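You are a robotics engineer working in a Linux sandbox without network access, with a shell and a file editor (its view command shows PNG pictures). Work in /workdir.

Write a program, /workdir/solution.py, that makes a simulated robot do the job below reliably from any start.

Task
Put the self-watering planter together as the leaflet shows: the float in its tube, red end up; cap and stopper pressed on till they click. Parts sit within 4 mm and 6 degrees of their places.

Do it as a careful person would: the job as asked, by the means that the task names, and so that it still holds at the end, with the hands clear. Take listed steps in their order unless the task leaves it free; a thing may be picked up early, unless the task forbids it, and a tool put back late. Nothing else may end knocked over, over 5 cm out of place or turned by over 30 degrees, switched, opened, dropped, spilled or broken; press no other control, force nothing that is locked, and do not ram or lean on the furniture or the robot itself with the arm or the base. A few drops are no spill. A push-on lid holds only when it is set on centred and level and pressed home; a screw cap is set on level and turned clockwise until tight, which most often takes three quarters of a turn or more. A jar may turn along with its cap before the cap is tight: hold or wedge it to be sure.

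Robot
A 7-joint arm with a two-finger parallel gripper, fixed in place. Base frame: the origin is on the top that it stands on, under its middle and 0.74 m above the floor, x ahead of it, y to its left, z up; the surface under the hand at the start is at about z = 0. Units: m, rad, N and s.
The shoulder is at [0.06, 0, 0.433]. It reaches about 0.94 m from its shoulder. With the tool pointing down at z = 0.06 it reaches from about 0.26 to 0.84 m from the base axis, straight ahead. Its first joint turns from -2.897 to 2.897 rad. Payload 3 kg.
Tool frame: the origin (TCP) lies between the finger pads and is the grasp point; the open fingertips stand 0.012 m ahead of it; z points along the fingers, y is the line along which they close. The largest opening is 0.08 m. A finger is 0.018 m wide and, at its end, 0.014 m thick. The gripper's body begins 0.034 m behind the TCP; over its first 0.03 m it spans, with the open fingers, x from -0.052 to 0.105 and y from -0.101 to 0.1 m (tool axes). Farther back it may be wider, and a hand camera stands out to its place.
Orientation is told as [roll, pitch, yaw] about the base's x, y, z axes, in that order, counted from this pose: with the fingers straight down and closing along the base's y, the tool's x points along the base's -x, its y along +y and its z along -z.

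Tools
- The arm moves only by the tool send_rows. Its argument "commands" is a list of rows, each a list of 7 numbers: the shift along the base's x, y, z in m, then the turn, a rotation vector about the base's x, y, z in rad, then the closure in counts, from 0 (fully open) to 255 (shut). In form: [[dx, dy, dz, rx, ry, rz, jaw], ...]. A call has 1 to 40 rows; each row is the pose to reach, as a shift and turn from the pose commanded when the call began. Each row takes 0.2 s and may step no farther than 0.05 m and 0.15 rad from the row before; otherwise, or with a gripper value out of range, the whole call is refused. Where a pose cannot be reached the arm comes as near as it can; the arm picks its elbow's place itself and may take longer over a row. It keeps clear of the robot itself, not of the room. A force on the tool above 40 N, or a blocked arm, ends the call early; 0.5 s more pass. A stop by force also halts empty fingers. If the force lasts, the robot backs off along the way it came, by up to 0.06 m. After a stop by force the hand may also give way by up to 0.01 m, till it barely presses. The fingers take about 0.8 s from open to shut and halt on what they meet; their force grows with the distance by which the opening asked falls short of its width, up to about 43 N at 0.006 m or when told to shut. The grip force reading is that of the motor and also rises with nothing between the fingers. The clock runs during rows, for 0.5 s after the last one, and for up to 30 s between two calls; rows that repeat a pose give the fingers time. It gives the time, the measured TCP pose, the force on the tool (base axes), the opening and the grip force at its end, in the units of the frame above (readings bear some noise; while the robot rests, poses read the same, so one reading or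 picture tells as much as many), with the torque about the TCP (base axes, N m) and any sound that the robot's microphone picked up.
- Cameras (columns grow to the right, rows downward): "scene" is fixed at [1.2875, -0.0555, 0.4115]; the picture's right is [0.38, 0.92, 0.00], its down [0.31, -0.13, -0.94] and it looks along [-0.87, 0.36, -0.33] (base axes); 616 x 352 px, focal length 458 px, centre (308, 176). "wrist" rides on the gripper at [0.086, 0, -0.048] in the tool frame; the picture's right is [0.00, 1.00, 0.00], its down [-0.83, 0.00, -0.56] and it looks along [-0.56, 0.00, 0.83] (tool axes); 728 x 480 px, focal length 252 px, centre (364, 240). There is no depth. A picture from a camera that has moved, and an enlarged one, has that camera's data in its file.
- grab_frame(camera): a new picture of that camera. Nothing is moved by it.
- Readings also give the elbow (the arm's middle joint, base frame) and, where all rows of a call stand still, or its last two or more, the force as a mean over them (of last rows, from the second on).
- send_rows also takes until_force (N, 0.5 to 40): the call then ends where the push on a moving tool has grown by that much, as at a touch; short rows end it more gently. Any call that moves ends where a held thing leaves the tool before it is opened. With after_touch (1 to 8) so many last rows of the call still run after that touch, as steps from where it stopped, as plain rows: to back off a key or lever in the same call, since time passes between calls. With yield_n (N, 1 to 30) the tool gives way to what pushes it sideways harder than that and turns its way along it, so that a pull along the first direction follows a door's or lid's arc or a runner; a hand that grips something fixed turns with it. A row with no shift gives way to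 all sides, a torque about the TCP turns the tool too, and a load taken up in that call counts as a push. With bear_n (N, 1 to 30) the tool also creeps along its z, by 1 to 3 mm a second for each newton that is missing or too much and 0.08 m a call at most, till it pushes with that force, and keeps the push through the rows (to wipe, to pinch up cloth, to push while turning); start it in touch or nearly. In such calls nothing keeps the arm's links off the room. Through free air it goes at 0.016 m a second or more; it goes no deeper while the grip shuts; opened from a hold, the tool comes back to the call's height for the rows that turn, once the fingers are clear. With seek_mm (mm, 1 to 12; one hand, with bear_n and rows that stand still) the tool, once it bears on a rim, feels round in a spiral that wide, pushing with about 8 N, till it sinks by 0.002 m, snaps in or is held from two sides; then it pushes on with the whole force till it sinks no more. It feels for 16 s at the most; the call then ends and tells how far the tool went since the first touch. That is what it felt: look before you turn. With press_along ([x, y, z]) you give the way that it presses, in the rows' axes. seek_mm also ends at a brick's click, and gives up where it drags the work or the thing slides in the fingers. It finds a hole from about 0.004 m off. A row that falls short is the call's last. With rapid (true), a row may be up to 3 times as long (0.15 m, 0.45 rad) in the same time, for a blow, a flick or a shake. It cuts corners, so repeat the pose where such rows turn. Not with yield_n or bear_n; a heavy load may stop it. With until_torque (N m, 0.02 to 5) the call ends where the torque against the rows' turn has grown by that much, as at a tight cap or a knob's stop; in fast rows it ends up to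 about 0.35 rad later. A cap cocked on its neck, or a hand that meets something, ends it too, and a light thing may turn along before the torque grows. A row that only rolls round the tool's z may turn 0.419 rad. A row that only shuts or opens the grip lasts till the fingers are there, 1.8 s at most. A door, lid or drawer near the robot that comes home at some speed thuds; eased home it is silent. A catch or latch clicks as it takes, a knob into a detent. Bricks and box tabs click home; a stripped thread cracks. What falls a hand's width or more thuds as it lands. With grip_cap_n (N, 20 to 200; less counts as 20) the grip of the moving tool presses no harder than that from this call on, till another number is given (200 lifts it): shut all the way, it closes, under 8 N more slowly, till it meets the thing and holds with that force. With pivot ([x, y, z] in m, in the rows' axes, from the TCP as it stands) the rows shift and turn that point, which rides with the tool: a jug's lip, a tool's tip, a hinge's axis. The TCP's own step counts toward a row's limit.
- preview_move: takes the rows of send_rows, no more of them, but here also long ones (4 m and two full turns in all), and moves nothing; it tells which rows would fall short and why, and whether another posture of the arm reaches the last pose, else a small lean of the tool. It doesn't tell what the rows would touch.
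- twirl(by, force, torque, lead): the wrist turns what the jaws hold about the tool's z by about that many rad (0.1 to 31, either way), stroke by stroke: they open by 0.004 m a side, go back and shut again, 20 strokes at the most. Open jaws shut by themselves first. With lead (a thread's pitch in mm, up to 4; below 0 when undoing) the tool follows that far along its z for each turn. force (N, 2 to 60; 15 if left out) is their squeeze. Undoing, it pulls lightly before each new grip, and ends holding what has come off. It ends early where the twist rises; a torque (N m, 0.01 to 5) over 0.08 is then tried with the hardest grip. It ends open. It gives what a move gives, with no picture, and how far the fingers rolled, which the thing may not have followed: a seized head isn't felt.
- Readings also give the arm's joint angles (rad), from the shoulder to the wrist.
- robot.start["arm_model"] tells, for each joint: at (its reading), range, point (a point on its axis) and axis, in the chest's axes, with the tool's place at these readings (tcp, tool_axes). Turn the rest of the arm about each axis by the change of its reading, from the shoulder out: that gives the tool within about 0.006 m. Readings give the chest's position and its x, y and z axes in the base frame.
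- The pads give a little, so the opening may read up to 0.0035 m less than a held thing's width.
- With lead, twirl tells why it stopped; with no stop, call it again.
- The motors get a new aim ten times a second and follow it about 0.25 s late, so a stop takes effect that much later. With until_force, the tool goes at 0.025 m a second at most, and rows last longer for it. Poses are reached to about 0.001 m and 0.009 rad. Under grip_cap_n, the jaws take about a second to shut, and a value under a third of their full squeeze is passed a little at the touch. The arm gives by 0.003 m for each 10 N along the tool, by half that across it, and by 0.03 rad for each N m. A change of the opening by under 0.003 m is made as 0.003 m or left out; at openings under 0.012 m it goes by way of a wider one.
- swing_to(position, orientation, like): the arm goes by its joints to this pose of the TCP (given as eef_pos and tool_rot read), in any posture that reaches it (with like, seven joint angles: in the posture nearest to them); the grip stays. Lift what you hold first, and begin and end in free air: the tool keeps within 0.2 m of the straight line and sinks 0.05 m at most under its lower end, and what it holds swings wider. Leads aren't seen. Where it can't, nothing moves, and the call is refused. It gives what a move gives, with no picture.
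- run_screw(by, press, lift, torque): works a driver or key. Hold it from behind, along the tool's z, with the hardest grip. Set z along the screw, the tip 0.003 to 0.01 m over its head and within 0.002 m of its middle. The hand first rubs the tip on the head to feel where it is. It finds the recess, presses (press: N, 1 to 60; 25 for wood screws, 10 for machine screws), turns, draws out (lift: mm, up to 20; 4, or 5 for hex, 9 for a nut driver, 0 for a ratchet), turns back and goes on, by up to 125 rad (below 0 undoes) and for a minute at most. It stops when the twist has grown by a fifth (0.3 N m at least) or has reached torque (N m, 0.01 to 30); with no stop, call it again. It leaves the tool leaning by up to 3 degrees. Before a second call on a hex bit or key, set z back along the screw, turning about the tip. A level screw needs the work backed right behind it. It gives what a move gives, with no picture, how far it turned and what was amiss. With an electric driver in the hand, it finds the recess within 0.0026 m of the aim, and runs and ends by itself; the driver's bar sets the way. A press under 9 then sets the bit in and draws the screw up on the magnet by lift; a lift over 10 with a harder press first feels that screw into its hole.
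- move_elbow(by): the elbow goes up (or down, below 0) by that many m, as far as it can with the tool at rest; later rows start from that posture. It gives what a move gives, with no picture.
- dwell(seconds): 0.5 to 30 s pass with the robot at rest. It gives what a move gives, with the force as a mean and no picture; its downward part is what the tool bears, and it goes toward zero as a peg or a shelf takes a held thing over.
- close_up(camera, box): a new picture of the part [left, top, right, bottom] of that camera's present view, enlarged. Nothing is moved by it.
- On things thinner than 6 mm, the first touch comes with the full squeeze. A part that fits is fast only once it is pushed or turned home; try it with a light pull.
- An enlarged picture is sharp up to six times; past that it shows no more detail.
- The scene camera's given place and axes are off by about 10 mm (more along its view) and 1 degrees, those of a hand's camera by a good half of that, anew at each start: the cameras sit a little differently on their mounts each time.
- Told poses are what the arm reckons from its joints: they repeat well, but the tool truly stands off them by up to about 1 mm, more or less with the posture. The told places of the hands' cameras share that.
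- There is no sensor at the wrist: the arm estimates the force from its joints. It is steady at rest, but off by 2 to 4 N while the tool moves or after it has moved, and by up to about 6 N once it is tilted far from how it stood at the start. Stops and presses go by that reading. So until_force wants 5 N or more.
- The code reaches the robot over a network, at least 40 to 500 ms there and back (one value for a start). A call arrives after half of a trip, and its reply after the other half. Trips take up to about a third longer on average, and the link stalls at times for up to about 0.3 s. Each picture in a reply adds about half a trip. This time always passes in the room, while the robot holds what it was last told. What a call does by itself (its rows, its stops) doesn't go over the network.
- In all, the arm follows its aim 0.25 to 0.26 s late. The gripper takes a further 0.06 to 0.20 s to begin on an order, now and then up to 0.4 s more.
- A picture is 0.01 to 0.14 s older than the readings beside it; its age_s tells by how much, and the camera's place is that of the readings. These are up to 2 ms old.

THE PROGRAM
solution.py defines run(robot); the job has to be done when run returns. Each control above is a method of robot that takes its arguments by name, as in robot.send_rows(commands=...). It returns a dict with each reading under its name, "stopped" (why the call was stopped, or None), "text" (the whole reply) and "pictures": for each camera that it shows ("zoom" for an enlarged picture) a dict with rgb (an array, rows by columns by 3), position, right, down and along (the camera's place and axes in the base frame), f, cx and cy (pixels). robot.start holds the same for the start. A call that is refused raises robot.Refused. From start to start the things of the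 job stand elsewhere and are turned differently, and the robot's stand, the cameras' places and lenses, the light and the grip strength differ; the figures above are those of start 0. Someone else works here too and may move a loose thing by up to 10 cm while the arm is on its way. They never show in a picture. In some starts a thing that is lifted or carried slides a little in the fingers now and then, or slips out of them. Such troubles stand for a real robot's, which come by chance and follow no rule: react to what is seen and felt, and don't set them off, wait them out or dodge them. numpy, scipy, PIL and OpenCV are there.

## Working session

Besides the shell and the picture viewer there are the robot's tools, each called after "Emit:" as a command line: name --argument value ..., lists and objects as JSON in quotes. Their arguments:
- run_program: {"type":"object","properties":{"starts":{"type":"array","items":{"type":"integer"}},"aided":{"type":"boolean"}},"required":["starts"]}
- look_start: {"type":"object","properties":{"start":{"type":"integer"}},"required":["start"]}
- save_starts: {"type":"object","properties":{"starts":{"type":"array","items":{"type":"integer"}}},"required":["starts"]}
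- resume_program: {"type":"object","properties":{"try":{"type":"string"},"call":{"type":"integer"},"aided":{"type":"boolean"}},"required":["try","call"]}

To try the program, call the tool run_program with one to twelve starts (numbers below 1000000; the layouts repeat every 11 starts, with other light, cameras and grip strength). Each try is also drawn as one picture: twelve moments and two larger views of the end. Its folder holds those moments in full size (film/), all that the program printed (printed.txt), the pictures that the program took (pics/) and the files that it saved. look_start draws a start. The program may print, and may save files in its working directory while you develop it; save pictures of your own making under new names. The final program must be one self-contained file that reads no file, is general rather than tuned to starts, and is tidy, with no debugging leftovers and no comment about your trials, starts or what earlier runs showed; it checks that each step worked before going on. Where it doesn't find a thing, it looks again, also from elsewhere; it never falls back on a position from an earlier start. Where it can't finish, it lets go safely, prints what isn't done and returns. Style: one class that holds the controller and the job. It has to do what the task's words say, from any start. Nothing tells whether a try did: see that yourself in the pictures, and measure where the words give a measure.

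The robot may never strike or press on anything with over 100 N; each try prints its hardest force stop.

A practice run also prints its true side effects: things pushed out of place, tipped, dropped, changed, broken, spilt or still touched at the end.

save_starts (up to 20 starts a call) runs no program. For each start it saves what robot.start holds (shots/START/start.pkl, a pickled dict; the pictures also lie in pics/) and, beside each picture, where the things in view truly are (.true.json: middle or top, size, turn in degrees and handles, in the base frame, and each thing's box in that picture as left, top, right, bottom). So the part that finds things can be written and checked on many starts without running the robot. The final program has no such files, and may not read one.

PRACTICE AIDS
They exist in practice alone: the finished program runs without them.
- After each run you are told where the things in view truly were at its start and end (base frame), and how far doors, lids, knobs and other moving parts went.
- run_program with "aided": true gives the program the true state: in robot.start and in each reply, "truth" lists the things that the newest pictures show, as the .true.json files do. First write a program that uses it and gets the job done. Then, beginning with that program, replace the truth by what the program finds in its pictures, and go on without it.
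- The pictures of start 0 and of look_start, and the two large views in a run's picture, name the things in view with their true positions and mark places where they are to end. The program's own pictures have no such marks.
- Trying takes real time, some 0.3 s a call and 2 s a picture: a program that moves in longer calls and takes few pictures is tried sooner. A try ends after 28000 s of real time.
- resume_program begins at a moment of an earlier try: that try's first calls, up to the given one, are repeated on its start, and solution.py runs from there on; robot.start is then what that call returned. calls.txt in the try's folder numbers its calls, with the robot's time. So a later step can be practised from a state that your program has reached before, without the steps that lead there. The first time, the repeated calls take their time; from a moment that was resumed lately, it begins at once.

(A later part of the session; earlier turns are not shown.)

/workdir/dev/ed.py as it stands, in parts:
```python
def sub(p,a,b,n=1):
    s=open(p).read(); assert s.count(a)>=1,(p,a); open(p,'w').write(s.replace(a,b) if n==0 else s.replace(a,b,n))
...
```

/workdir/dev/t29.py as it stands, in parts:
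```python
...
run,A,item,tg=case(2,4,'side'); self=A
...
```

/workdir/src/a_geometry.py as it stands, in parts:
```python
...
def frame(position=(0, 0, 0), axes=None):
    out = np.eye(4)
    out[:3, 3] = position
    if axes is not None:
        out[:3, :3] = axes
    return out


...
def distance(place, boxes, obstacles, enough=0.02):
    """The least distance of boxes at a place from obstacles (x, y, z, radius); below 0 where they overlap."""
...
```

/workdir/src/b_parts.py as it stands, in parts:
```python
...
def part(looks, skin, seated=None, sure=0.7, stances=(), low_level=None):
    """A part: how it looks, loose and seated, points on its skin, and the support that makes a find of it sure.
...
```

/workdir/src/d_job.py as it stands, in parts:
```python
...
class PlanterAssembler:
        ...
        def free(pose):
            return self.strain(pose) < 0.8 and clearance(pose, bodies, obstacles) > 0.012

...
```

```bash
cd /workdir && sed -n 1,520p src/d_job.py
```

```text
# ---------------------------------------------------------------- the job

POSE_SCALE = np.array([1, 1, 1, 0.15, 0.15, 0.15])
LEAST_RELEASE_COST = 1.0
WIDE_BERTH, NARROW_BERTH = 0.015, 0.004  # how far the hand keeps from things that are not of the job
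FEELING_SPOTS = np.vstack([np.zeros(3), ring(0.0017, 0, count=6), ring(0.0033, 0, count=12)])


def among(pose, poses):
    return any(norm((pose - other) * POSE_SCALE) < 0.04 for other in poses)


def thing(number, kind):
    """place is where it was last known to be, origin where it was last taken from; carrier is what it is built into."""
    return SimpleNamespace(number=number, part=kind, place=None, origin=None, carrier=None, missing=True, takes=0)


def seat(kind, carrier, offset, depth=0.0, drop=(0, 0), clicks=False, rest=np.eye(4)):
    """Where a part goes in its carrier's frame, how deep it goes in, and from how far above it may be let go.

    Without a carrier it is a place on the table, where the part is to lie as rest tells.
    """
    return SimpleNamespace(part=kind, carrier=carrier, offset=frame(offset), depth=depth, drop=drop, clicks=clicks,
                           rest=rest)


def seat_place(target, spin=0.0):
    place = target.offset @ upright(0, 0, 0, spin) @ target.rest
    return target.carrier.place @ place if target.carrier else place


def askew(place, target):
    """How far a part at a place is turned in its seat."""
    symmetry = target.carrier and target.part.symmetry
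    return wrap(heading(place) - heading(seat_place(target)), symmetry) if symmetry else 0.0


class PlanterAssembler:
    def __init__(self, robot):
        self.robot = robot
        self.reading = robot.start
        self.pose = self.measured_pose(None)
        self.jaw = 0.0
        self.clicked = False
        picture = robot.start['pictures']['wrist']
        self.gains = colour_cast(picture['rgb'])
        self.mount = np.eye(4)
        self.camera = np.linalg.inv(tool_frame(self.pose)) @ make_view(picture, 1, self.mount).told
        self.things = [thing(*entry) for entry in enumerate((TROUGH, DECK, STOPPER, CAP, FLOAT, BOARD, TUBE,
                                                             BASKET, BASKET, SEEDLING, SEEDLING))]
        self.trough, self.deck, self.stopper, self.cap, self.float, self.board, self.tube = self.things[:7]
        self.clutter = np.zeros((0, 3))
        self.berth = WIDE_BERTH
        self.row = np.eye(4)
        self.bumps = []
        self.lowest = 0.0
        self.held = None
        self.grasp = None
        self.width = None

    # ------------------------------------------------------------ moving

    def measured_pose(self, yaw):
        return pose_of(tool_frame(np.r_[self.reading['eef_pos'], self.reading['tool_rot'][::-1]]), yaw)

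    def rows_to(self, poses):
        start, rows, before = tool_frame(self.pose), [], np.zeros(3)
        for tool in map(tool_frame, poses):
            rotvec = Rotation.from_matrix(tool[:3, :3] @ start[:3, :3].T).as_rotvec()
            laps = [rotvec * (1 + lap * 2 * np.pi / (norm(rotvec) + 1e-9)) for lap in (0, -1, 1)]
            before = min(laps, key=lambda option: norm(option - before))
            rows.append([float(value) for value in (*(tool[:3, 3] - start[:3, 3]), *before, self.jaw)])
        return rows

    def send(self, poses, **options):
        """One call of rows; True where the hand got to the last pose, with its load if it had one."""
        self.reading = self.robot.send_rows(commands=self.rows_to(poses), **options)
        self.clicked |= any(sound in str(self.reading.get('heard')) for sound in ('snap', 'click'))
        self.pose, stopped = self.measured_pose(self.pose[3]), self.reading['stopped']
        if self.held and (self.reading['finger_gap'] < self.width - 0.009 or 'left the' in str(stopped)):
            self.held.place, self.held.missing, self.held = self.load_place(), True, None
            self.grip(self.width + 0.007)
            return False
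        return not stopped and norm((self.pose - poses[-1]) * POSE_SCALE) < 0.008

    def move(self, poses, step=0.04, **options):
        """Goes through the poses, halting briefly at corners; False where it was stopped."""
        legs = [self.pose, *poses]
        rows = []
        for index, (a, b) in enumerate(itertools.pairwise(legs)):
            rows += spread([a, b], step, 0.12)
            ahead = (legs[index + 2] - b)[:3] if index + 2 < len(legs) else (a - b)[:3]
            if ahead @ (b - a)[:3] < 0.7 * norm(ahead) * norm((b - a)[:3]):
                rows.append(b)
        while rows:
            count = min(40, int((np.cumsum(abs(np.diff([self.pose, *rows], axis=0))[:, 3:].sum(1)) < 2.8).sum()))
            if not self.send(rows[:count], **options):
                return False
            rows = rows[count:]
        return True

    def follow(self, route):
        """Takes a route through free air; where the arm meets something, it backs off and shuns that place."""
        path, load = spread([self.pose, *route], 0.01, 0.05), self.held
        if self.move(route, 0.02 if load else 0.045):
            return True
        if self.reading['stopped'] and self.held is load:
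            index = int(np.argmin(norm((path - self.pose) * POSE_SCALE)))
            self.bumps.append(path[min(index + 2, len(path) - 1)])
            self.move([path[max(index - 6, 0)]], 0.02)
        return False

    def unwind(self):
        """Where the arm is wound round its pole, leans far back or has rolled its wrist over, swings it to rights.

        It does so in free air, well before the row if it can get there.
        """
        joints, wound = self.reading['joint angles'], behind_pole(self.reading['elbow'], self.pose[:3])
        if self.held or not (wound or joints[1] < -0.7 or abs(joints[4]) > 1.6 or joints[5] < -0.3):
            return
        if wound:
            self.follow(round_back(self.pose))
        rests = {bearing: SHOULDER + turn(bearing * UP) @ [0.42, 0, -0.1] for bearing in np.arange(-0.9, 1, 0.3)}
        here = azimuth(self.pose)
        bearings = sorted(rests, key=lambda at: max(local(self.row, rests[at])[1], -0.2) + 0.01 * abs(at - here))
        goals = (np.r_[swung(self.pose, to)[:2], max(self.pose[2], z), swung(self.pose, to)[3:]]
                 for to, z in ((bearings[0], 0.26), (bearings[0], 0.2), (bearings[0], 0.15), (here, 0.3)))
        route = None if wound else next(filter(None, map(self.route_to, goals)), None)
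        if route and self.follow(route) or self.pose[2] > 0.25:
            for bearing in bearings * (9 if wound else 1):
                if self.swing(rests[bearing], bearing):
                    break

    def swing(self, position, bearing):
        """Goes by the joints to an easy posture; False where the arm finds no way there."""
        try:
            self.reading = self.robot.swing_to(position=position.tolist(), orientation=[0, 0, float(bearing)],
                                               like=[float(bearing), *EASY_POSTURE])
        except self.robot.Refused:
            return False
        self.pose = self.measured_pose(None)
        return True

    def creep(self, pose, step, force):
        """Goes toward a pose till it touches something; a stop counts only once a second start gets no farther."""
        load = self.held
        for attempt in range(4):
            before = self.pose
            if self.move([before, pose], step, until_force=force) or self.held is not load:
                return
            if attempt and norm((self.pose - before)[:3]) < 0.002 or norm((self.pose - pose)[:3]) < 0.005:
                return

    def grip(self, opening):
        self.jaw = float(255 * (1 - min(opening, 0.08) / 0.08))
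        self.send([self.pose])

    def in_reach(self, poses):
        try:
            return not self.robot.preview_move(commands=self.rows_to(poses)).get('would fall short')
        except self.robot.Refused:
            return False

    def load_place(self):
        return tool_frame(self.pose) @ self.grasp

    # ------------------------------------------------------------ planning

    def strain(self, pose):
        """As strain, but out of bounds too where the wrist would touch something, or the arm has met something."""
        wrist = wrist_balls(pose)
        barred = any(norm(self.clutter - ball[:3]).min(initial=ball[2]) < ball[3] for ball in wrist)
        if (wrist[:, 2] - wrist[:, 3]).min() < 0.15:
            barred |= any(distance(item.place, item.part.bounds, wrist, 0.06) < 0 for item in self.things
                          if not item.missing and item is not self.held)
        return strain(pose, self.row) + 2 * (barred or among(pose, self.bumps))

    def obstacles(self, without=(), near=None):
        points = np.vstack([ROBOT_SKIN] + [apply(item.place, item.part.skin) for item in self.things
                                           if not item.missing and item not in (*without, self.held)])
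        points = np.vstack([balls(points, 0.0), balls(self.clutter, self.berth)])
        return points if near is None else points[norm(points[:, :3] - near[:3]) < 0.33]

    def bodies(self, opening, load=None):
        """load: (part, its frame in the tool's) of what the hand carries."""
        return hand_bodies(opening, self.camera) + ([(load[1], load[0].bounds)] if load else [])

    def ground(self, point):
        """The level of what lies under a point."""
        tops = [(self.board, 0.009)] + [(self.deck, 0.063)] * bool(self.deck.carrier)
        return max([0.0] + [level for item, level in tops if not item.missing
                            and (abs(local(item.place, point[:3])) < item.part.bounds[0, 1])[:2].all()])

    def routes(self, start, goal, opening, load=None, without=()):
        """Ways between two poses, up, round and down, that keep clear of everything.

        The empty hand may pass the robot itself about as closely as it stands at the start.
        """
        obstacles, hand, loaded = self.obstacles(without), self.bodies(opening), self.bodies(opening, load)
        if not load:
            obstacles[:len(ROBOT_SKIN), 3] = clearance(start, hand, obstacles[:len(ROBOT_SKIN)], floor=False) - 0.02
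        least, bound = max(goal[2], self.lowest), max(1, self.strain(start) + 0.1)
        base = max(start[2], least)
        above = np.arange(base, max(base, 0.4) + 0.01, 0.015 if load else 0.03)
        below = np.arange(least, base - 0.03, 0.03)
        ceiling = next((z for z in np.arange(start[2], 0.5, 0.02)
                        if self.strain(np.r_[start[:2], z + 0.02, start[3:]]) >= bound), np.inf)
        for heights, detour in itertools.product((above, below), DETOURS):
            for height in heights:
                ends = [np.r_[pose[:2], height, pose[3:]] for pose in (start, goal)]
                middle = detour(*ends)
                ends[0][2] = min(height, ceiling)
                level = [ends[0], *middle, ends[1]]
                legs = (([ends[0], *level], loaded, 0.012),
                        ([start, ends[0]], loaded if height < base else hand, -0.001),
                        ([ends[1], goal], loaded, -0.001))
                if all(self.strain(pose) < bound and clearance(pose, bodies, obstacles) > room
                       for leg, bodies, room in legs for pose in spread(leg, 0.02, 0.15)):
                    yield [*level, goal]
                    break

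    def route_to(self, goal, then=(), first=()):
        """A way to a pose, by those in first, after which the arm can also follow the poses in then; or None."""
        start, load = [self.pose, *first][-1], self.held and (self.held.part, self.grasp)
        routes = ([*first, *route] for route in self.routes(start, goal, self.reading['finger_gap'], load))
        return next((route for route in routes if self.in_reach([*route, *then])), None)

    def low_way(self, goal):
        """Poses that take the load toward a goal at its present level, so that it would not fall far."""
        obstacles, bodies, ways = self.obstacles(), self.bodies(self.width, (self.held.part, self.grasp)), [[self.pose]]

        def free(pose):
            return self.strain(pose) < 0.8 and clearance(pose, bodies, obstacles) > 0.012

        for aside, angles in itertools.product((0, 0.05, 0.1, 0.15), (goal[3:], self.pose[3:])):
            ways.append([self.pose])
            for corner in (self.pose, np.r_[goal[:2], self.pose[2], angles]):
                leg = [ways[-1][-1], shifted(corner, -aside * self.row[:3, 1])]
                ways[-1].append([leg[0], *itertools.takewhile(free, spread(leg, 0.02, 0.15))][-1])
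        return min(ways, key=lambda way: norm((way[-1] - goal) * [1, 1, 0, 0.04, 0.04, 0.04]))[1:]

    def approaches(self, pose, bodies, obstacles, floor=True):
        """(clearance, direction) of the better of two ways to leave a pose: straight up, or back along the fingers."""
        least = clearance(pose, bodies, obstacles, 0.012, floor)
        if least < 0.001:
            return least, UP
        ways = []
        for way in (UP, -tool_frame(pose)[:3, 2]):
            ways.append((min(least, *(clearance(shifted(pose, way * back), bodies, obstacles, 0.012)
                                      for back in (0.012, 0.026, 0.04, 0.055, 0.07))), way))
            if ways[-1][0] > least - 0.001:
                break
        return max(ways, key=lambda entry: entry[0])

    def holds(self, item):
        """The ways to take a thing, each with a cost."""
        kind, found = item.part, []
        obstacles, others = (self.obstacles(without, item.place[:3, 3]) for without in ([], [item]))
        for hold in grips(kind, item.place, self.ground(apply(item.place, kind.middle))):
            effort = self.strain(hold.pose)
            for spare in (0.018, 0.009) if effort < 1 else ():
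                opening = min(hold.span + spare, 0.08)
                room, way = self.approaches(hold.pose, self.bodies(opening), obstacles)
                if room > 0.001:
                    room = clearance(hold.pose, self.bodies(opening), others, 0.012)
                    cost = (hold.cost + 3 * effort ** 2 + 30 * (0.018 - spare) + 0.012 / (room + 0.001)
                            + 0.1 * abs(hold.pose[3] - self.pose[3]))
                    found.append(SimpleNamespace(**{**vars(hold), 'cost': cost}, opening=opening, way=way, release=None,
                                                 hover=shifted(hold.pose, 0.055 * way)))
                    if room > 0.008:
                        break
        return found

    def releases(self, item, grasp, width, target, yaw):
        """The ways to put a thing that is held so into its seat, the cheapest first; yaw is the hand's before.

        Only with a thing that is in the hand already may the fingers graze it as they leave.
        """
        kind, found = item.part, []
        obstacles = self.obstacles([item], seat_place(target)[:3, 3])
        drops = np.linspace(*target.drop, min(int(np.ptp(target.drop) / 0.003), 6) + 1)
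< truncated lines 284-289 >
... distance(place, kind.bounds, obstacles) < 0.012:
                continue
            for graze, drop, spare in itertools.product((0.001, 0.006) if item is self.held else (0.001,), drops,
                                                        (0.018, 0.007) if kind is SEEDLING else (0.007,)):
                pose, bodies = shifted(home, drop * UP), self.bodies(width + spare)
                room = clearance(pose, bodies, obstacles, 0.012)
                if room > 0.0015:
                    own = [balls(apply(tool_frame(at) @ grasp, kind.skin), -graze) for at in (pose, home)]
                    free, way = self.approaches(pose, bodies, np.vstack([obstacles, *own]))
                    if free > 0.001:
                        cost = (3 * self.strain(pose) ** 2 + 0.012 / (room + 0.001) + 100 * (drop - drops[0])
                                + 0.25 * abs(pose[3] - yaw) + 5 * (abs(askew(place, target)) > 0.1)
                                + 2 * (graze > 0.001))
                        found.append(SimpleNamespace(pose=pose, way=way, spin=spin, drop=drop, opening=width + spare,
                                                     hover=shifted(home, (target.depth + 0.025) * UP), cost=cost))
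                        break
        return sorted(found, key=lambda release: release.cost)

    def way_out(self, item, hold):
        """Poses that lift a grasped thing, out from under the robot's plate if need be; or None."""
        pose = hold.pose
        if item.part is not DECK:
            return [shifted(pose, (0.06 if item.part in (TUBE, FLOAT) else 0.04) * UP)]
        if norm(self.trough.place[:2, 3] - pose[:2]) < 0.1:
            return [shifted(pose, 0.05 * UP)]
        obstacles, loaded = self.obstacles([item], pose), self.bodies(hold.width, (item.part, hold.grasp))

        def judge(cell, path):
            step = pose + np.r_[cell * [0.01, 0.01, 0.014, 0.08], 0, 0]
            room = clearance(step, loaded, obstacles, 0.012) if cell[2] > 0 and self.strain(step) < 1 else 0
            return (-step[2] - 4 * room, step) if room > (0.004 if path else 0.001) else None

        return next((path for path in best_first([(0, 0, 1, 0)], judge, 900) if path[-1][2] > pose[2] + 0.09), None)

    def plan(self, item, target, holds):
        """The cheapest hold with which the arm can take a thing to its seat, with the way there; or None."""
        holds, known, tries = [copy.copy(hold) for hold in holds], {}, 0
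        while holds and tries < 30:
            hold = min(holds, key=lambda option: option.cost)
            if hold.release is None:
                key = tuple(hold.grasp[:3].round(3).flat)
                if key not in known:
                    known[key] = self.releases(item, hold.grasp, hold.width, target, hold.pose[3])
                if known[key]:
                    hold.release = known[key][0]
                    hold.cost += hold.release.cost - LEAST_RELEASE_COST
                    continue
            else:
                tries, hold.target = tries + 1, target
                if self.complete(item, hold):
                    return hold
                for other in holds:
                    other.cost += 1.5 * (norm((other.pose - hold.pose)[3:5] * [1, 2]) < 0.3)
            holds = [other for other in holds if other is not hold]
        return None

    def complete(self, item, hold):
        """Finds the ways to a hold and from there to its release; False where the arm can't follow any."""
        hold.lift = self.way_out(item, hold)
        if hold.lift:
            onward = self.routes(hold.lift[-1], hold.release.hover, hold.width, (item.part, hold.grasp), [item])
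            for hold.route, carry in zip(self.routes(self.pose, hold.hover, hold.opening), itertools.cycle(onward)):
                if self.in_reach([*hold.route, hold.pose, *hold.lift, *carry, hold.release.pose]):
                    return True
        return False

    def tow_paths(self, hole):
        """Ways to drag the lying deck by a hole, first those that leave its neck in the open and in reach."""
        place, bodies, others = self.deck.place, self.bodies(0.08), self.obstacles([self.deck])
        robot_skin, around = cKDTree(ROBOT_SKIN), cKDTree(others[:, :2])
        tight = distance(place, DECK.bounds, others, 0.012) - 0.004

        def judge(cell, path):
            where = apply(place, [hole, 0, 0])[:2] + 0.012 * cell[:2]
            pose = pose_of(tool_frame(hooked(*where, *0.12 * cell[2:])), path[-1].pose[3] if path else None)
            deck = towed(path[-1].deck if path else place, hole, where)
            if (not 0.3 < abs(pose[5]) < 0.65 or self.strain(pose) > 0.9 or wrist_bend(pose) < 0.15
                    or clearance(pose, bodies, others[:0]) < 0.001 or robot_skin.query(arm_joints(pose)[1])[0] < 0.074
                    or path and climbs(pose, unit(np.r_[where - path[-1].where, 0]))):
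                return None
            room = (clearance(pose, bodies, others, floor=False) if path
                    else self.approaches(pose, bodies, others, floor=False)[0])
            if room < 0.007 or distance(deck, DECK.bounds, others) < tight:
                return None
            lack = max(0.075 - around.query(deck[:2, 3])[0], 0) + 0.3 * max(abs(azimuth(deck[:2, 3])) - 2.3, 0)
            return lack - 2 * room, SimpleNamespace(pose=pose, where=where, deck=deck, lack=lack)

        starts, paths = itertools.product([0], [0], range(52), range(-4, 6), (-5, -4, -3, 3, 4, 5)), []
        for path in best_first(starts, judge, 9000):
            paths.append(path)
            if not path[-1].lack:
                break
        return sorted((path for path in paths if path[0].lack - path[-1].lack > 0.02), key=lambda path: path[-1].lack)

    def plan_tow(self, hole):
        """The best way in which the arm can drag the deck to where the hand has room to take its neck; or None."""
        bodies, others, barred = self.bodies(0.08), self.obstacles([self.deck]), []
        for path in self.tow_paths(hole):
            pose, *drag = (step.pose for step in path)
            if len(barred) > 15 or any(among(step.pose, barred) for step in path):
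                continue
            (_, way), (room, back) = (self.approaches(at, bodies, others, False) for at in (pose, drag[-1]))
            if room < 0.007:
                continue
            hover, stages = shifted(pose, 0.055 * way), [pose, *drag[::4], drag[-1]]
            route = self.route_to(hover, stages)
            if route:
                return SimpleNamespace(pose=pose, hover=hover, route=route, lift=drag, way=back, opening=0.08,
                                       target=None, spot=[hole, 0, 0], trail=[step.deck for step in path])
            route = self.route_to(hover, [pose])
            barred.append(next((stage for count, stage in enumerate(stages, 1)
                                if not (route and self.in_reach(route + stages[:count]))), pose))
        return None

    def ways_into_open(self, item):
        """(gain in room, length, direction) of the straight ways along which a lying thing is free to be pushed."""
        skin, others = apply(item.place, item.part.skin), self.obstacles([item], item.place[:3, 3])
        walls = others[others[:, 2] > self.ground(skin.mean(0)) + 0.005]
        around, tight = cKDTree(walls[:, :2]), min(distance(item.place, item.part.bounds, walls), 0) - 0.004

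        def worth(shift):
            room = np.quantile(around.query((skin + shift)[:, :2])[0], 0.8)
            return min(room, 0.09) - 0.1 * norm(shift) - max(0, norm((skin.mean(0) + shift - SHOULDER)[:2]) - 0.62)

        for angle in np.arctan2(item.place[1, 2], item.place[0, 2]) + np.arange(12) * np.pi / 6:
            way = turn(angle * UP)[:, 0]
            free = itertools.takewhile(lambda shift: distance(frame(shift) @ item.place, item.part.bounds, walls) > tight,
                                       np.outer(np.arange(0, 0.13, 0.01), way))
            shift = max(free, key=worth)
            if norm(shift) > 0.015:
                yield worth(shift) - worth(0 * way), norm(shift), way

    def plan_shove(self, item):
        """A way to get a lying thing into the open with the shut fingers; or None.

        They push it, best along its axis. Where they can't get behind it, they press on it and roll it out.
        """
        kind, place, bodies, strokes = item.part, item.place, self.bodies(0), []
        everything, others = (self.obstacles(without, place[:3, 3]) for without in ([], [item]))
        for gain, length, way in self.ways_into_open(item):
            axial = abs(way @ place[:3, 2])
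            strokes.append((gain * (1 + axial ** 4), (length + 0.006) * way, 0,
                            functools.partial(shoving, kind, place, way, self.ground(apply(place, kind.middle)))))
            strokes += [(gain * (0.6 - 0.3 * axial + back), 0.04 * way, 0.007,
                         functools.partial(rolling, kind, place, way, back)) for back in (0.007, 0.002)]
        for _, shift, sink, start in sorted(strokes, key=lambda stroke: -stroke[0]):
            options = []
            for angles in itertools.product(np.arange(24) * np.pi / 12, (0, 0.3, -0.3, 0.6), (0, 0.3, -0.3)):
                pose = pose_of(tool_frame(start(angles)))
                path = [pose, shifted(pose, -sink * UP), shifted(pose, shift - sink * UP)]
                if max(map(self.strain, path[1:])) < 1:
                    room, back = self.approaches(pose, bodies, everything)
                    if room > 0.001 and all(clearance(step, bodies, others) > 0.001 for step in spread(path, 0.02, 1)):
                        options.append((self.strain(pose) + abs(pose[4:]).sum() + 0.005 / room, path, back))
            for _, (pose, *path), back in sorted(options, key=lambda option: option[0])[:10]:
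                room, out = self.approaches(path[-1], bodies, others)
                route = room > 0.001 and self.route_to(shifted(pose, 0.055 * back), [pose, path[-1]])
                if route:
                    path = spread([pose, *path], 0.004, 1)
                    trail = [frame((step - pose)[:3] * [1, 1, 0] * (0.4 if sink else 0.9)) @ place
                             for step in (pose, *path)]
                    return SimpleNamespace(pose=pose, hover=route[-1], route=route, lift=path, way=out, opening=0,
                                           target=None, spot=kind.middle, trail=trail)
        return None

    def plans(self, item, target):
        """Holds for a thing: to take it to its seat, if one is given, or to where it can be taken better.

        A fallen thing is first stood up on the table, unless it is one that topples there.
        """
        holds, asides = self.holds(item), [] if item.carrier else self.free_seats(item)
        stand_up = tilt(item.place) > 0.5 and item.part is not STOPPER and item.takes < 4
        early = sum(stand_up and tilt(aside.rest) < 0.1 for aside in asides)
        yield from (self.plan(item, aside, holds) for aside in asides[:early])
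        direct = target and self.plan(item, target, holds)
        cramped = item is self.deck and item.place[2, 3] < 0.003 and not (direct and direct.cost < 7)
        yield from map(self.plan_tow, (GAUGE_HOLE, *BASKET_HOLES) if cramped else ())
        yield direct
        yield from (self.plan(item, aside, holds) for aside in asides[early:])

    def hindrances(self, item):
        """The loose things that are in the way of a thing's grips, first those that bar the most."""
        loose = [other for other in self.things if other.part.stances and not other.carrier and not other.missing]
        fixed = self.obstacles(loose, item.place[:3, 3])
        holds = [(hold.pose, self.bodies(hold.span + 0.009))
                 for hold in grips(item.part, item.place, self.ground(apply(item.place, item.part.middle)))]
        holds = [hold for hold in holds if self.strain(hold[0]) < 1 and self.approaches(*hold, fixed)[0] > 0.001]
        near = [other for other in loose if other is not item and norm((other.place - item.place)[:3, 3]) < 0.2]
        counts = [sum(self.approaches(*hold, skin)[0] < 0.002 for hold in holds)
                  for skin in (balls(apply(other.place, other.part.skin), 0.0) for other in near)]
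        return [near[index] for index in np.argsort(counts)[::-1] if counts[index]]

    def free_seats(self, item):
        """Places on the bare table before the row to put a thing down: more upright if it can be, else as it lay."""
        around = cKDTree(self.obstacles([item])[:, :2])
        middle = local(self.row, self.trough.place[:3, 3])[0]
        points = [apply(self.row, [middle + along, -0.19, 0]) for along in np.arange(-0.3, 0.5, 0.025)]
        points = sorted((point for point in points if around.query(point[:2])[0] > 0.085),
                        key=lambda point: abs(norm((point - SHOULDER)[:2]) - 0.47))
        points = points[:1] + [point for point in points if norm(point - points[0]) > 0.07][:1]
        rests = [np.eye(4)]
        if tilt(item.place) > 2.3:
            rests = [on_side(item.part, side) for side in (1, -1)] + [laid(item.part, angle) for angle in (1.9, -1.9)]
        if tilt(item.place) > 0.3:
            rests.append(grounded(item.part, canonical(item.part, item.place)[:3, :3]))
        return [seat(item.part, None, point, 0.01, (0, 0.009), rest=rest) for rest in rests for point in points]

    # ------------------------------------------------------------ looking

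    def look(self, around=None):
        """A picture of the wrist camera, enlarged to the given points if there are any."""
        tool = tool_frame(self.pose)
        if around is None:
            picture = self.robot.grab_frame(camera='wrist')['pictures']['wrist']
        else:
            whole = self.robot.start['pictures']['wrist']
            size = np.array(whole['rgb'].shape[1::-1])
            lens = SimpleNamespace(eye=tool @ self.camera @ self.mount, f=whole['f'], centre=size / 2)
            pixels = project(lens, around)
            low, high = np.clip(pixels.min(0) - 25, 0, size - 120), np.clip(pixels.max(0) + 25, 120, size)
            picture = self.robot.close_up(camera='wrist', box=[int(edge) for edge in (*low, *high)])['pictures']['zoom']
        view = make_view(picture, self.gains, self.mount)
        view.tool = tool
        covers = [(tool, finger_boxes(self.reading['finger_gap'])), (np.eye(4), [MOUNTING_PLATE, POLE])]
        return screened(view, covers + [(self.board.place, [RACK])] * (not self.board.missing))

    def hover_over(self, point, range_, yaw=None, lean=0.4):
        """Brings the camera to look at a point from about that far; that lean of the hand looks straight down."""
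        self.unwind()
        sight = self.camera[:3, :3] @ np.array([0, -0.2, 0.98])
        obstacles, options = self.obstacles(), []
        bodies = self.bodies(0.08, self.held and (self.held.part, self.grasp))
```

```bash
cd /workdir && cat > /tmp/e.py <<'EOF'
exec(open('dev/ed.py').read())
sub(D, """            free = itertools.takewhile(lambda shift: distance(frame(shift) @ item.place, item.part.bounds, walls) > tight,
                                       np.outer(np.arange(0, 0.13, 0.01), way))
            shift = max(free, key=worth)
""", """            shift = max(itertools.takewhile(free, np.outer(np.arange(0, 0.13, 0.01), way)), key=worth, default=0 * way)
""")
sub(D, """        def worth(shift):
            room = np.quantile(""", """        def free(shift):
            return distance(frame(shift) @ item.place, item.part.bounds, walls) > tight

        def worth(shift):
            room = np.quantile(""")
EOF
python3 /tmp/e.py && awk 'length>120 {print FILENAME": "FNR}' src/*.py; ./mk.sh; sed -n 520,830p src/d_job.py
```

```text
2240 solution.py
        obstacles, options = self.obstacles(), []
        bodies = self.bodies(0.08, self.held and (self.held.part, self.grasp))
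        for angles in itertools.product(np.arange(24) * np.pi / 12, (0.4, 0.2, 0.0, -0.2, -0.4, 0.6)):
            tool = tool_frame(np.array([0, 0, 0, *angles, 0]))
            tool[:3, 3] = point[:3] - apply(tool, self.camera[:3, 3] + range_ * sight)
            tool[2, 3] = max(tool[2, 3], self.lowest)
            pose = pose_of(tool)
            if self.strain(pose) < 0.8 and clearance(pose, bodies, obstacles, 0.04) > 0.03:
                turning = 0.25 * abs(pose[3] - self.pose[3]) if yaw is None else abs(wrap(pose[3] - yaw))
                options.append((2 * abs(pose[4] - lean) + self.strain(pose) + turning, pose))
        routes = (self.route_to(pose) for _, pose in sorted(options, key=lambda option: option[0])[:12])
        route = next(filter(None, routes), None)
        return route is not None and self.follow(route)

    def candidates(self, view, item, rests, near, radius):
        """(support, place) of what resembles a thing in a view and is no other thing, the best first."""
        others = [other.place[:3, 3] for other in self.things
                  if other is not item and other.part is item.part and not other.missing]
        ground = self.ground if item.part.size[0] < 0.1 else lambda point: 0.0
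        return [(quality, place) for quality, place in detect(view, item.part, rests, near, radius, ground)
                if all(norm(other - place[:3, 3]) > 0.025 for other in others)]

    def adopt(self, view, item, near, radius):
        """Searches a view for a standing thing that isn't where it was, or hasn't been seen yet."""
        kind = item.part
        for quality, place in self.candidates(view, item, standing(kind), near, radius)[:1]:
            if quality > kind.sure:
                item.place = settled(view, kind, place, self.ground(place[:3, 3]) if kind.size[0] < 0.1 else 0.0)
                item.missing = False
                return True
        return False

    def confirm(self, view, item, slack=0.0):
        """The place near its last one, or slack farther, at which a view shows a loose thing; or None."""
        give = (0.005, 0.005, 0, 0, 0, 0.1 if item.part.symmetry or tilt(item.place) > 0.5 else 0)
        shifts = np.vstack([np.zeros(3), ring(slack, 0, count=6 * bool(slack))])
        fits = [align([view], item.part, frame(shift) @ item.place, give) for shift in shifts]
        quality = np.array([support(view, item.part, fit) for fit in fits])
        best = np.argmax(quality - 0.05 * shifts.any(1))
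        return fits[best] if quality[best] > 0.6 * item.part.sure else None

    def refresh(self, view, wanted):
        """Measures the wanted thing, and follows the other loose things that were moved; False where it isn't shown."""
        shown = False
        self.follow_board(view)
        for item in self.things:
            if item.carrier or item is self.held or item.part in (TROUGH, BOARD):
                continue
            if item.place is None:
                self.adopt(view, item, view.eye[:3, 3], 0.25)
            elif norm(item.place[:3, 3] - view.eye[:3, 3]) < 0.45 and outline(view, item.part, item.place).share > 0.4:
                place = None if item.missing else self.confirm(view, item, 0.005 * (item is wanted))
                if place is not None and item is wanted:
                    item.place, shown = place, True
                elif place is None and (item.missing or contrast(view, item.part, item.place)[0] < 0.1):
                    adopted = item.part is not TUBE and self.adopt(view, item, item.place[:3, 3], 0.13)
                    shown |= adopted and item is wanted
        return shown

    def follow_board(self, view):
        """Takes note where a view shows that the board was moved, with the tube that stands in its rack."""
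        before = self.board.place
        if (self.board.missing or norm(before[:3, 3] - view.eye[:3, 3]) > 0.45
                or outline(view, BOARD, before).share < 0.5 or contrast(view, BOARD, before)[0] > 0.55):
            return
        for quality, place in detect(view, BOARD, standing(BOARD), before[:3, 3], 0.13)[:1]:
            place = align([view], BOARD, settled(view, BOARD, place, 0), (0.005, 0.005, 0, 0, 0, 0.03))
            if quality > BOARD.sure and contrast(view, BOARD, place)[0] > contrast(view, BOARD, before)[0] + 0.25:
                self.board.place = turned_like(place, before)
                if norm(self.tube.place[:3, 3] - apply(before, TUBE_SOCKET)) < 0.005:
                    self.tube.place = self.board.place @ frame(TUBE_SOCKET)

    def stations(self):
        """Points of the table to look at: along the line of work that the scene camera shows, then all in reach."""
        picture = self.robot.grab_frame(camera='scene')['pictures']['scene']
        view = make_view(picture, colour_cast(picture['rgb']), np.eye(4))
        troughs = detect(view, TROUGH, standing(TROUGH), SHOULDER, 0.8)
        trough = troughs[0][1] if troughs else upright(*self.pose[:2], 0, azimuth(self.pose) + np.pi / 2)
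        boards = [found for side in (-0.3, 0.3)
                  for found in detect(view, BOARD, standing(BOARD), apply(trough, [side, 0, 0]), 0.12)]
        quality, board = max(boards, key=lambda found: found[0], default=(0, None))
        self.set_row(board if quality > BOARD.sure else trough, 0.02)
        along = self.row[:3, 0] * np.sign(self.row[:3, 0] @ (trough[:3, 3] - SHOULDER))
        yield from (trough[:3, 3] * [1, 1, 0] + side * along for side in (0, -0.3, 0.3))
        grid = [SHOULDER * [1, 1, 0] + turn(angle * UP)[:, 0] * radius
                for angle in np.arange(-2.2, 2.3, 0.55) for radius in (0.38, 0.65)]
        yield from sorted(grid, key=lambda point: norm(point - trough[:3, 3]))[:9]

    def set_row(self, place, margin=0.0):
        place = upright(*place[:2, 3], 0, heading(place) + np.pi * (local(place, SHOULDER)[1] > 0))
        self.row = place @ frame((0, -margin, 0))

    def survey(self):
        """Finds all things and what stands around them, and calibrates the camera on the way."""
        self.grip(0.08)
        pairs, views, sides = [], [], [1.6, 3.1]
        for count, point in enumerate(self.stations(), 1):
            self.lowest = 0.3
            if self.hover_over(point, 0.42):
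                first = self.look()
                aside = [shifted(self.pose, side * tool_frame(self.pose)[:3, 1]) for side in (0.04, -0.04)]
                self.follow([min(aside, key=lambda pose: self.strain(pose) + local(self.row, pose[:3])[1])])
                pairs.append((first, self.look()))
                views += pairs[-1]
                self.study(views, first)
            self.lowest = 0.0
            if count < 3:
                continue
            self.clutter = self.unexplained(pairs)
            for yaw in list(sides) if count == 3 or not self.board.missing else ():
                point = point if self.board.missing else self.board.place[:3, 3]
                if self.hover_over(point, 0.3, azimuth(point) + yaw):
                    if not self.board.missing:
                        sides.remove(yaw)
                    views.append(self.look())
                    self.study(views, views[-1])
                    self.clutter = self.unexplained(pairs)
            if not any(item.missing for item in self.things):
                return

    def study(self, views, view):
        """Looks for the things still missing in a new view, and fits the camera's mount to all that is known."""
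        for item in self.things:
            if item.missing and item.part not in (BOARD, TUBE):
                self.adopt(view, item, view.eye[:3, 3], 0.35)
        self.forget_strays()
        if (self.board.missing and not self.float.missing
                and self.adopt(view, self.board, self.float.place[:3, 3], 0.15)):
            self.board.place = min((self.board.place @ upright(0, 0, 0, flip) for flip in (0, np.pi)),
                                   key=lambda place: norm(apply(place, RACK[0]) - self.float.place[:3, 3]))
        if not self.board.missing:
            self.set_row(self.board.place)
            if self.tube.missing:
                self.tube.place = self.board.place @ frame(TUBE_SOCKET)
                self.tube.missing = self.confirm(view, self.tube) is None
        known = [(item, [other for other in views if norm(other.eye[:3, 3] - item.place[:3, 3]) < 0.55] or [view])
                 for item in self.things if not (item.missing or item.carrier or item is self.deck.carrier)]
        for item, near in known:
            if item.part not in (TROUGH, BOARD, DECK):
                level = self.ground(item.place[:3, 3])
                item.place = settled(near[-1], item.part, item.place, min(level, 0.009))
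        sightings = [entry for entry in known if entry[0].part in (DECK, STOPPER, CAP, BASKET) or len(known) < 5]
        if sightings and not self.deck.carrier:
            self.mount = calibrate(sightings, self.mount)
        for other in views:
            other.eye = other.told @ self.mount
        for item, near in known:
            give = (0.01, 0.01, 0, 0, 0, 0.05 * bool(item.part.symmetry))
            item.place = align(near, item.part, item.place, give, 0.008)

    def forget_strays(self):
        """The small parts come together on one board: a find far from the others is a picture on the leaflet."""
        finds = [item for item in self.things
                 if item.part not in (TROUGH, BOARD, DECK) and not (item.missing or item.carrier)]
        if len(finds) > 2:
            middle = np.median([item.place[:3, 3] for item in finds], 0)
            for item in finds:
                if norm(item.place[:3, 3] - middle) > 0.35:
                    item.place, item.missing = None, True

    def unexplained(self, pairs):
        """The raised points in pairs of views that belong to no known thing, each with a column down to the table."""
        points = np.vstack([np.zeros((0, 3))] + [raised_points(*pair) for pair in pairs])
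        known = [apply(item.place, item.part.skin) for item in self.things if not item.missing]
        points = points[cKDTree(np.vstack([ROBOT_SKIN, *known])[:, :2]).query(points[:, :2])[0] > 0.04]
        columns = [points[points[:, 2] > drop] - drop * UP for drop in np.arange(0, 0.4, 0.025)]
        return np.unique(np.round(np.vstack(columns) / 0.012), axis=0) * 0.012

    def find(self, item):
        """Looks for a loose thing, however it lies: from above its last place, then from round about."""
        if item.place is None:
            self.survey()
            return not item.missing
        kind, last = item.part, apply(item.place, item.part.middle) * [1, 1, 0]
        former = [item.place] * int(apply(item.place, kind.skin)[:, 2].min() < self.ground(last) + 0.005)
        former += [item.origin] * (item.origin is not None)
        item.missing, self.lowest, finds, tried = True, 0.16, [], []
        self.grip(0.08)
        for point in self.search_points(last, [place[:3, 3] * [1, 1, 0] for place in former]):
            if not self.hover_over(point, 0.3):
                continue
            view = self.look_for(item)
            hints = [(quality, place, apply(place, kind.middle)) for rests in (standing(kind), *fallen(kind))
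                     for quality, place in self.candidates(view, item, rests, point, 0.2)]
            for place in former:
                place = align([view], kind, place, (0.003, 0.003, 0, 0, 0, 0.1 * bool(kind.symmetry)), 0.005)
                near = norm(place[:2, 3] - point[:2]) < 0.05
                hints += [(max(support(view, kind, place), 0.5 * kind.sure * near), place, apply(place, kind.middle))]
            hints = [hint for hint in sorted(hints, key=lambda hint: -hint[0])
                     if hint[0] > 0.4 * kind.sure and all(norm(hint[2] - spot) > 0.02 for spot in tried)]
            if hints:
                point = hints[0][2]
                places = [turned_like(place, item.place) if kind.holes else place
                          for _, place, middle in hints if norm(middle - point) < 0.05]
                finds.append(locate([view, *self.side_views(item, point)], kind, places, self.ground))
                tried.append(point)
                if finds[-1][0] > 0.85 * kind.sure:
                    break
        quality, place = max(finds, key=lambda find: find[0], default=(0, None))
        if quality > 0.6 * kind.sure:
            item.place, item.missing = place, False
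        self.lowest = 0.0
        return not item.missing

    def search_points(self, last, likely):
        """Points of the table to search: round a thing's last place, the likely ones, then all along the row."""
        shifts = ((0, 0), (0, -0.16), (0.16, 0), (-0.16, 0), (0, 0.1))
        points = [last + self.row[:3, :2] @ shift for shift in shifts] + likely
        grid = [apply(self.row, [along, across, 0]) * [1, 1, 0]
                for along in np.arange(-0.9, 1, 0.2) for across in (-0.5, -0.32, -0.14, 0.1)]
        return points + sorted((point for point in grid if 0.25 < norm((point - SHOULDER)[:2]) < 0.8
                                and norm(points - point).min() > 0.1), key=lambda point: norm(point - last))[:14]

    def look_for(self, item, around=None):
        """A picture in which no other thing passes for this one."""
        others = [(other.part.seated if other.carrier else other.part, other.place) for other in self.things
                  if other is not item and not other.missing]
        return blinded(self.look(around), {colour for _, colour in item.part.solids} & COLOURS.keys(), others)

    def side_views(self, item, point):
        """Two near pictures of a point, from different sides."""
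        around = point + CUBE * (0.035 + item.part.bounds[0, 1].max()) * [1, 1, 0.3]
        yaws = sorted(azimuth(point) + np.array([-0.2, 1.8]), key=lambda yaw: abs(yaw - self.pose[3]))
        return [self.look_for(item, around) for yaw in yaws if self.hover_over(point, 0.22, yaw, 0.0)]

    def find_planter(self):
        """Measures the trough from above, by its deck once that is in; it looks farther where it was moved."""
        base = self.deck if self.deck.carrier else self.trough
        looks = base.part.seated
        for range_, yaw in ((0.25, None), (0.34, heading(base.place)), (0.3, heading(base.place) + np.pi)):
            lean = max(self.pose[4], 0) if self.held else 0.4
            if not self.hover_over(np.r_[base.place[:2, 3], 0.07], range_, yaw, lean):
                continue
            view = self.uncovered(self.look())
            place = align([view], looks, base.place, (0.005, 0.005, 0, 0, 0, 0.03))
            found = [(support(view, looks, place), place)]
            if found[0][0] < 0.7:
                level = base.place[2, 3]
                found += [(quality, settled(view, looks, place, level)) for quality, place in
                          detect(view, looks, standing(looks), base.place[:3, 3], 0.14, lambda point: level)]
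            quality, place = max(found, key=lambda entry: entry[0])
            if quality > 0.5:
                place = turned_like(place, base.place)
                if (base is self.trough and not self.held
                        and self.hover_over(place[:3, 3] + 0.07 * UP, 0.25, self.pose[3] + np.pi)):
                    place = align([view, self.look()], looks, place, (0.005, 0.005, 0, 0, 0, 0.03))
                if not self.held or norm(place[:3, 3] - base.place[:3, 3]) > 0.008:
                    self.shift_assembly(self.trough, place @ np.linalg.inv(base.place) @ self.trough.place)
                return True
        return False

    def uncovered(self, view):
        """The view, knowing what the load and the things built into the deck hide of it."""
        covers = [(item.place, item.part.bounds) for item in self.things if item.carrier and item is not self.deck]
        return screened(view, covers + ([(self.load_place(), self.held.part.bounds)] if self.held else []))

    def shift_assembly(self, base, place):
        """Puts a thing at a new place, along with all that is built into it."""
        change = place @ np.linalg.inv(base.place)
        for item in self.things:
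            if item.carrier is base:
                self.shift_assembly(item, change @ item.place)
        base.place = place

    def sight_planter(self, view):
        """False where a view tells that the planter was moved; once the deck is in, its place is refined as well."""
        view, trough = self.uncovered(view), self.trough.place
        if not self.deck.carrier:
            share, fit = outline(view, TROUGH, trough).share, align([view], TROUGH, trough, (0.002, 0.002, 0, 0, 0, 0))
            return share < 0.15 or contrast(view, TROUGH, trough)[0] > 0.12 or support(view, TROUGH, fit) > 0.5 * share
        place = align([view], DECK.seated, self.deck.place, (0.004, 0.004, 0, 0, 0, 0.02))
        line = outline(view, DECK.seated, place)
        seen = len(line.points) > 20 and support(view, DECK.seated, place) > 0.35 * min(1, line.share / 0.6)
        if seen and self.pose[4] > -0.55:
            self.shift_assembly(self.deck, place)
        return seen or support(view, TROUGH, align([view], TROUGH, trough, (0.002, 0.002, 0, 0, 0, 0.01))) > 0.4

    def sight_load(self, view):
        """Measures how the held thing lies: it may slide and swing between the pads, and turn about its own axis."""
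        kind, tool, place = self.held.part, tool_frame(self.pose), self.load_place()
        forward = np.cross(tool[:3, 1], place[:3, 2])
        pivot = frame(tool[:3, 3], np.stack([forward, np.cross(place[:3, 2], forward), place[:3, 2]], 1))
        give = (0.001, 0.0004, 0.002, 0, 0.03, 0.03 * bool(kind.symmetry))
        starts = [(0, place, 0.003), (0.08, place, 0.012)] + [
            (0.1, nudged(place, pivot, np.array([0, 0, -slide, 0, swing, 0])), 0.006)
            for slide, swing in itertools.product((0, 0.008, 0.016), (0, -0.2, 0.2))]
        best = -1
        for doubt, start, reach in starts:
            if best < 0.85 - doubt:
                fit = align([view], kind, start, give, reach, pivot)
                quality = support(view, kind, fit) - doubt
                if quality > best:
                    best, self.grasp = quality, np.linalg.inv(tool) @ fit

    # ------------------------------------------------------------ handling

    def pick(self, item, plans):
        """Takes a thing, or drags it, by the first hold that plans gives for it; returns that hold, or None."""
        doubted = None
        for _ in range(7):
            if item.missing and not self.find(item):
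                return None
            self.unwind()
            hold, planned = next(filter(None, plans(item)), None), item.place
            if hold is None:
                return None
            self.grip(hold.opening)
            if not self.follow(hold.route):
                continue
            found_twice = doubted is not None and norm(doubted[:3, 3] - planned[:3, 3]) < 0.005
            if not self.refresh(self.look(), item) and not found_twice:
```

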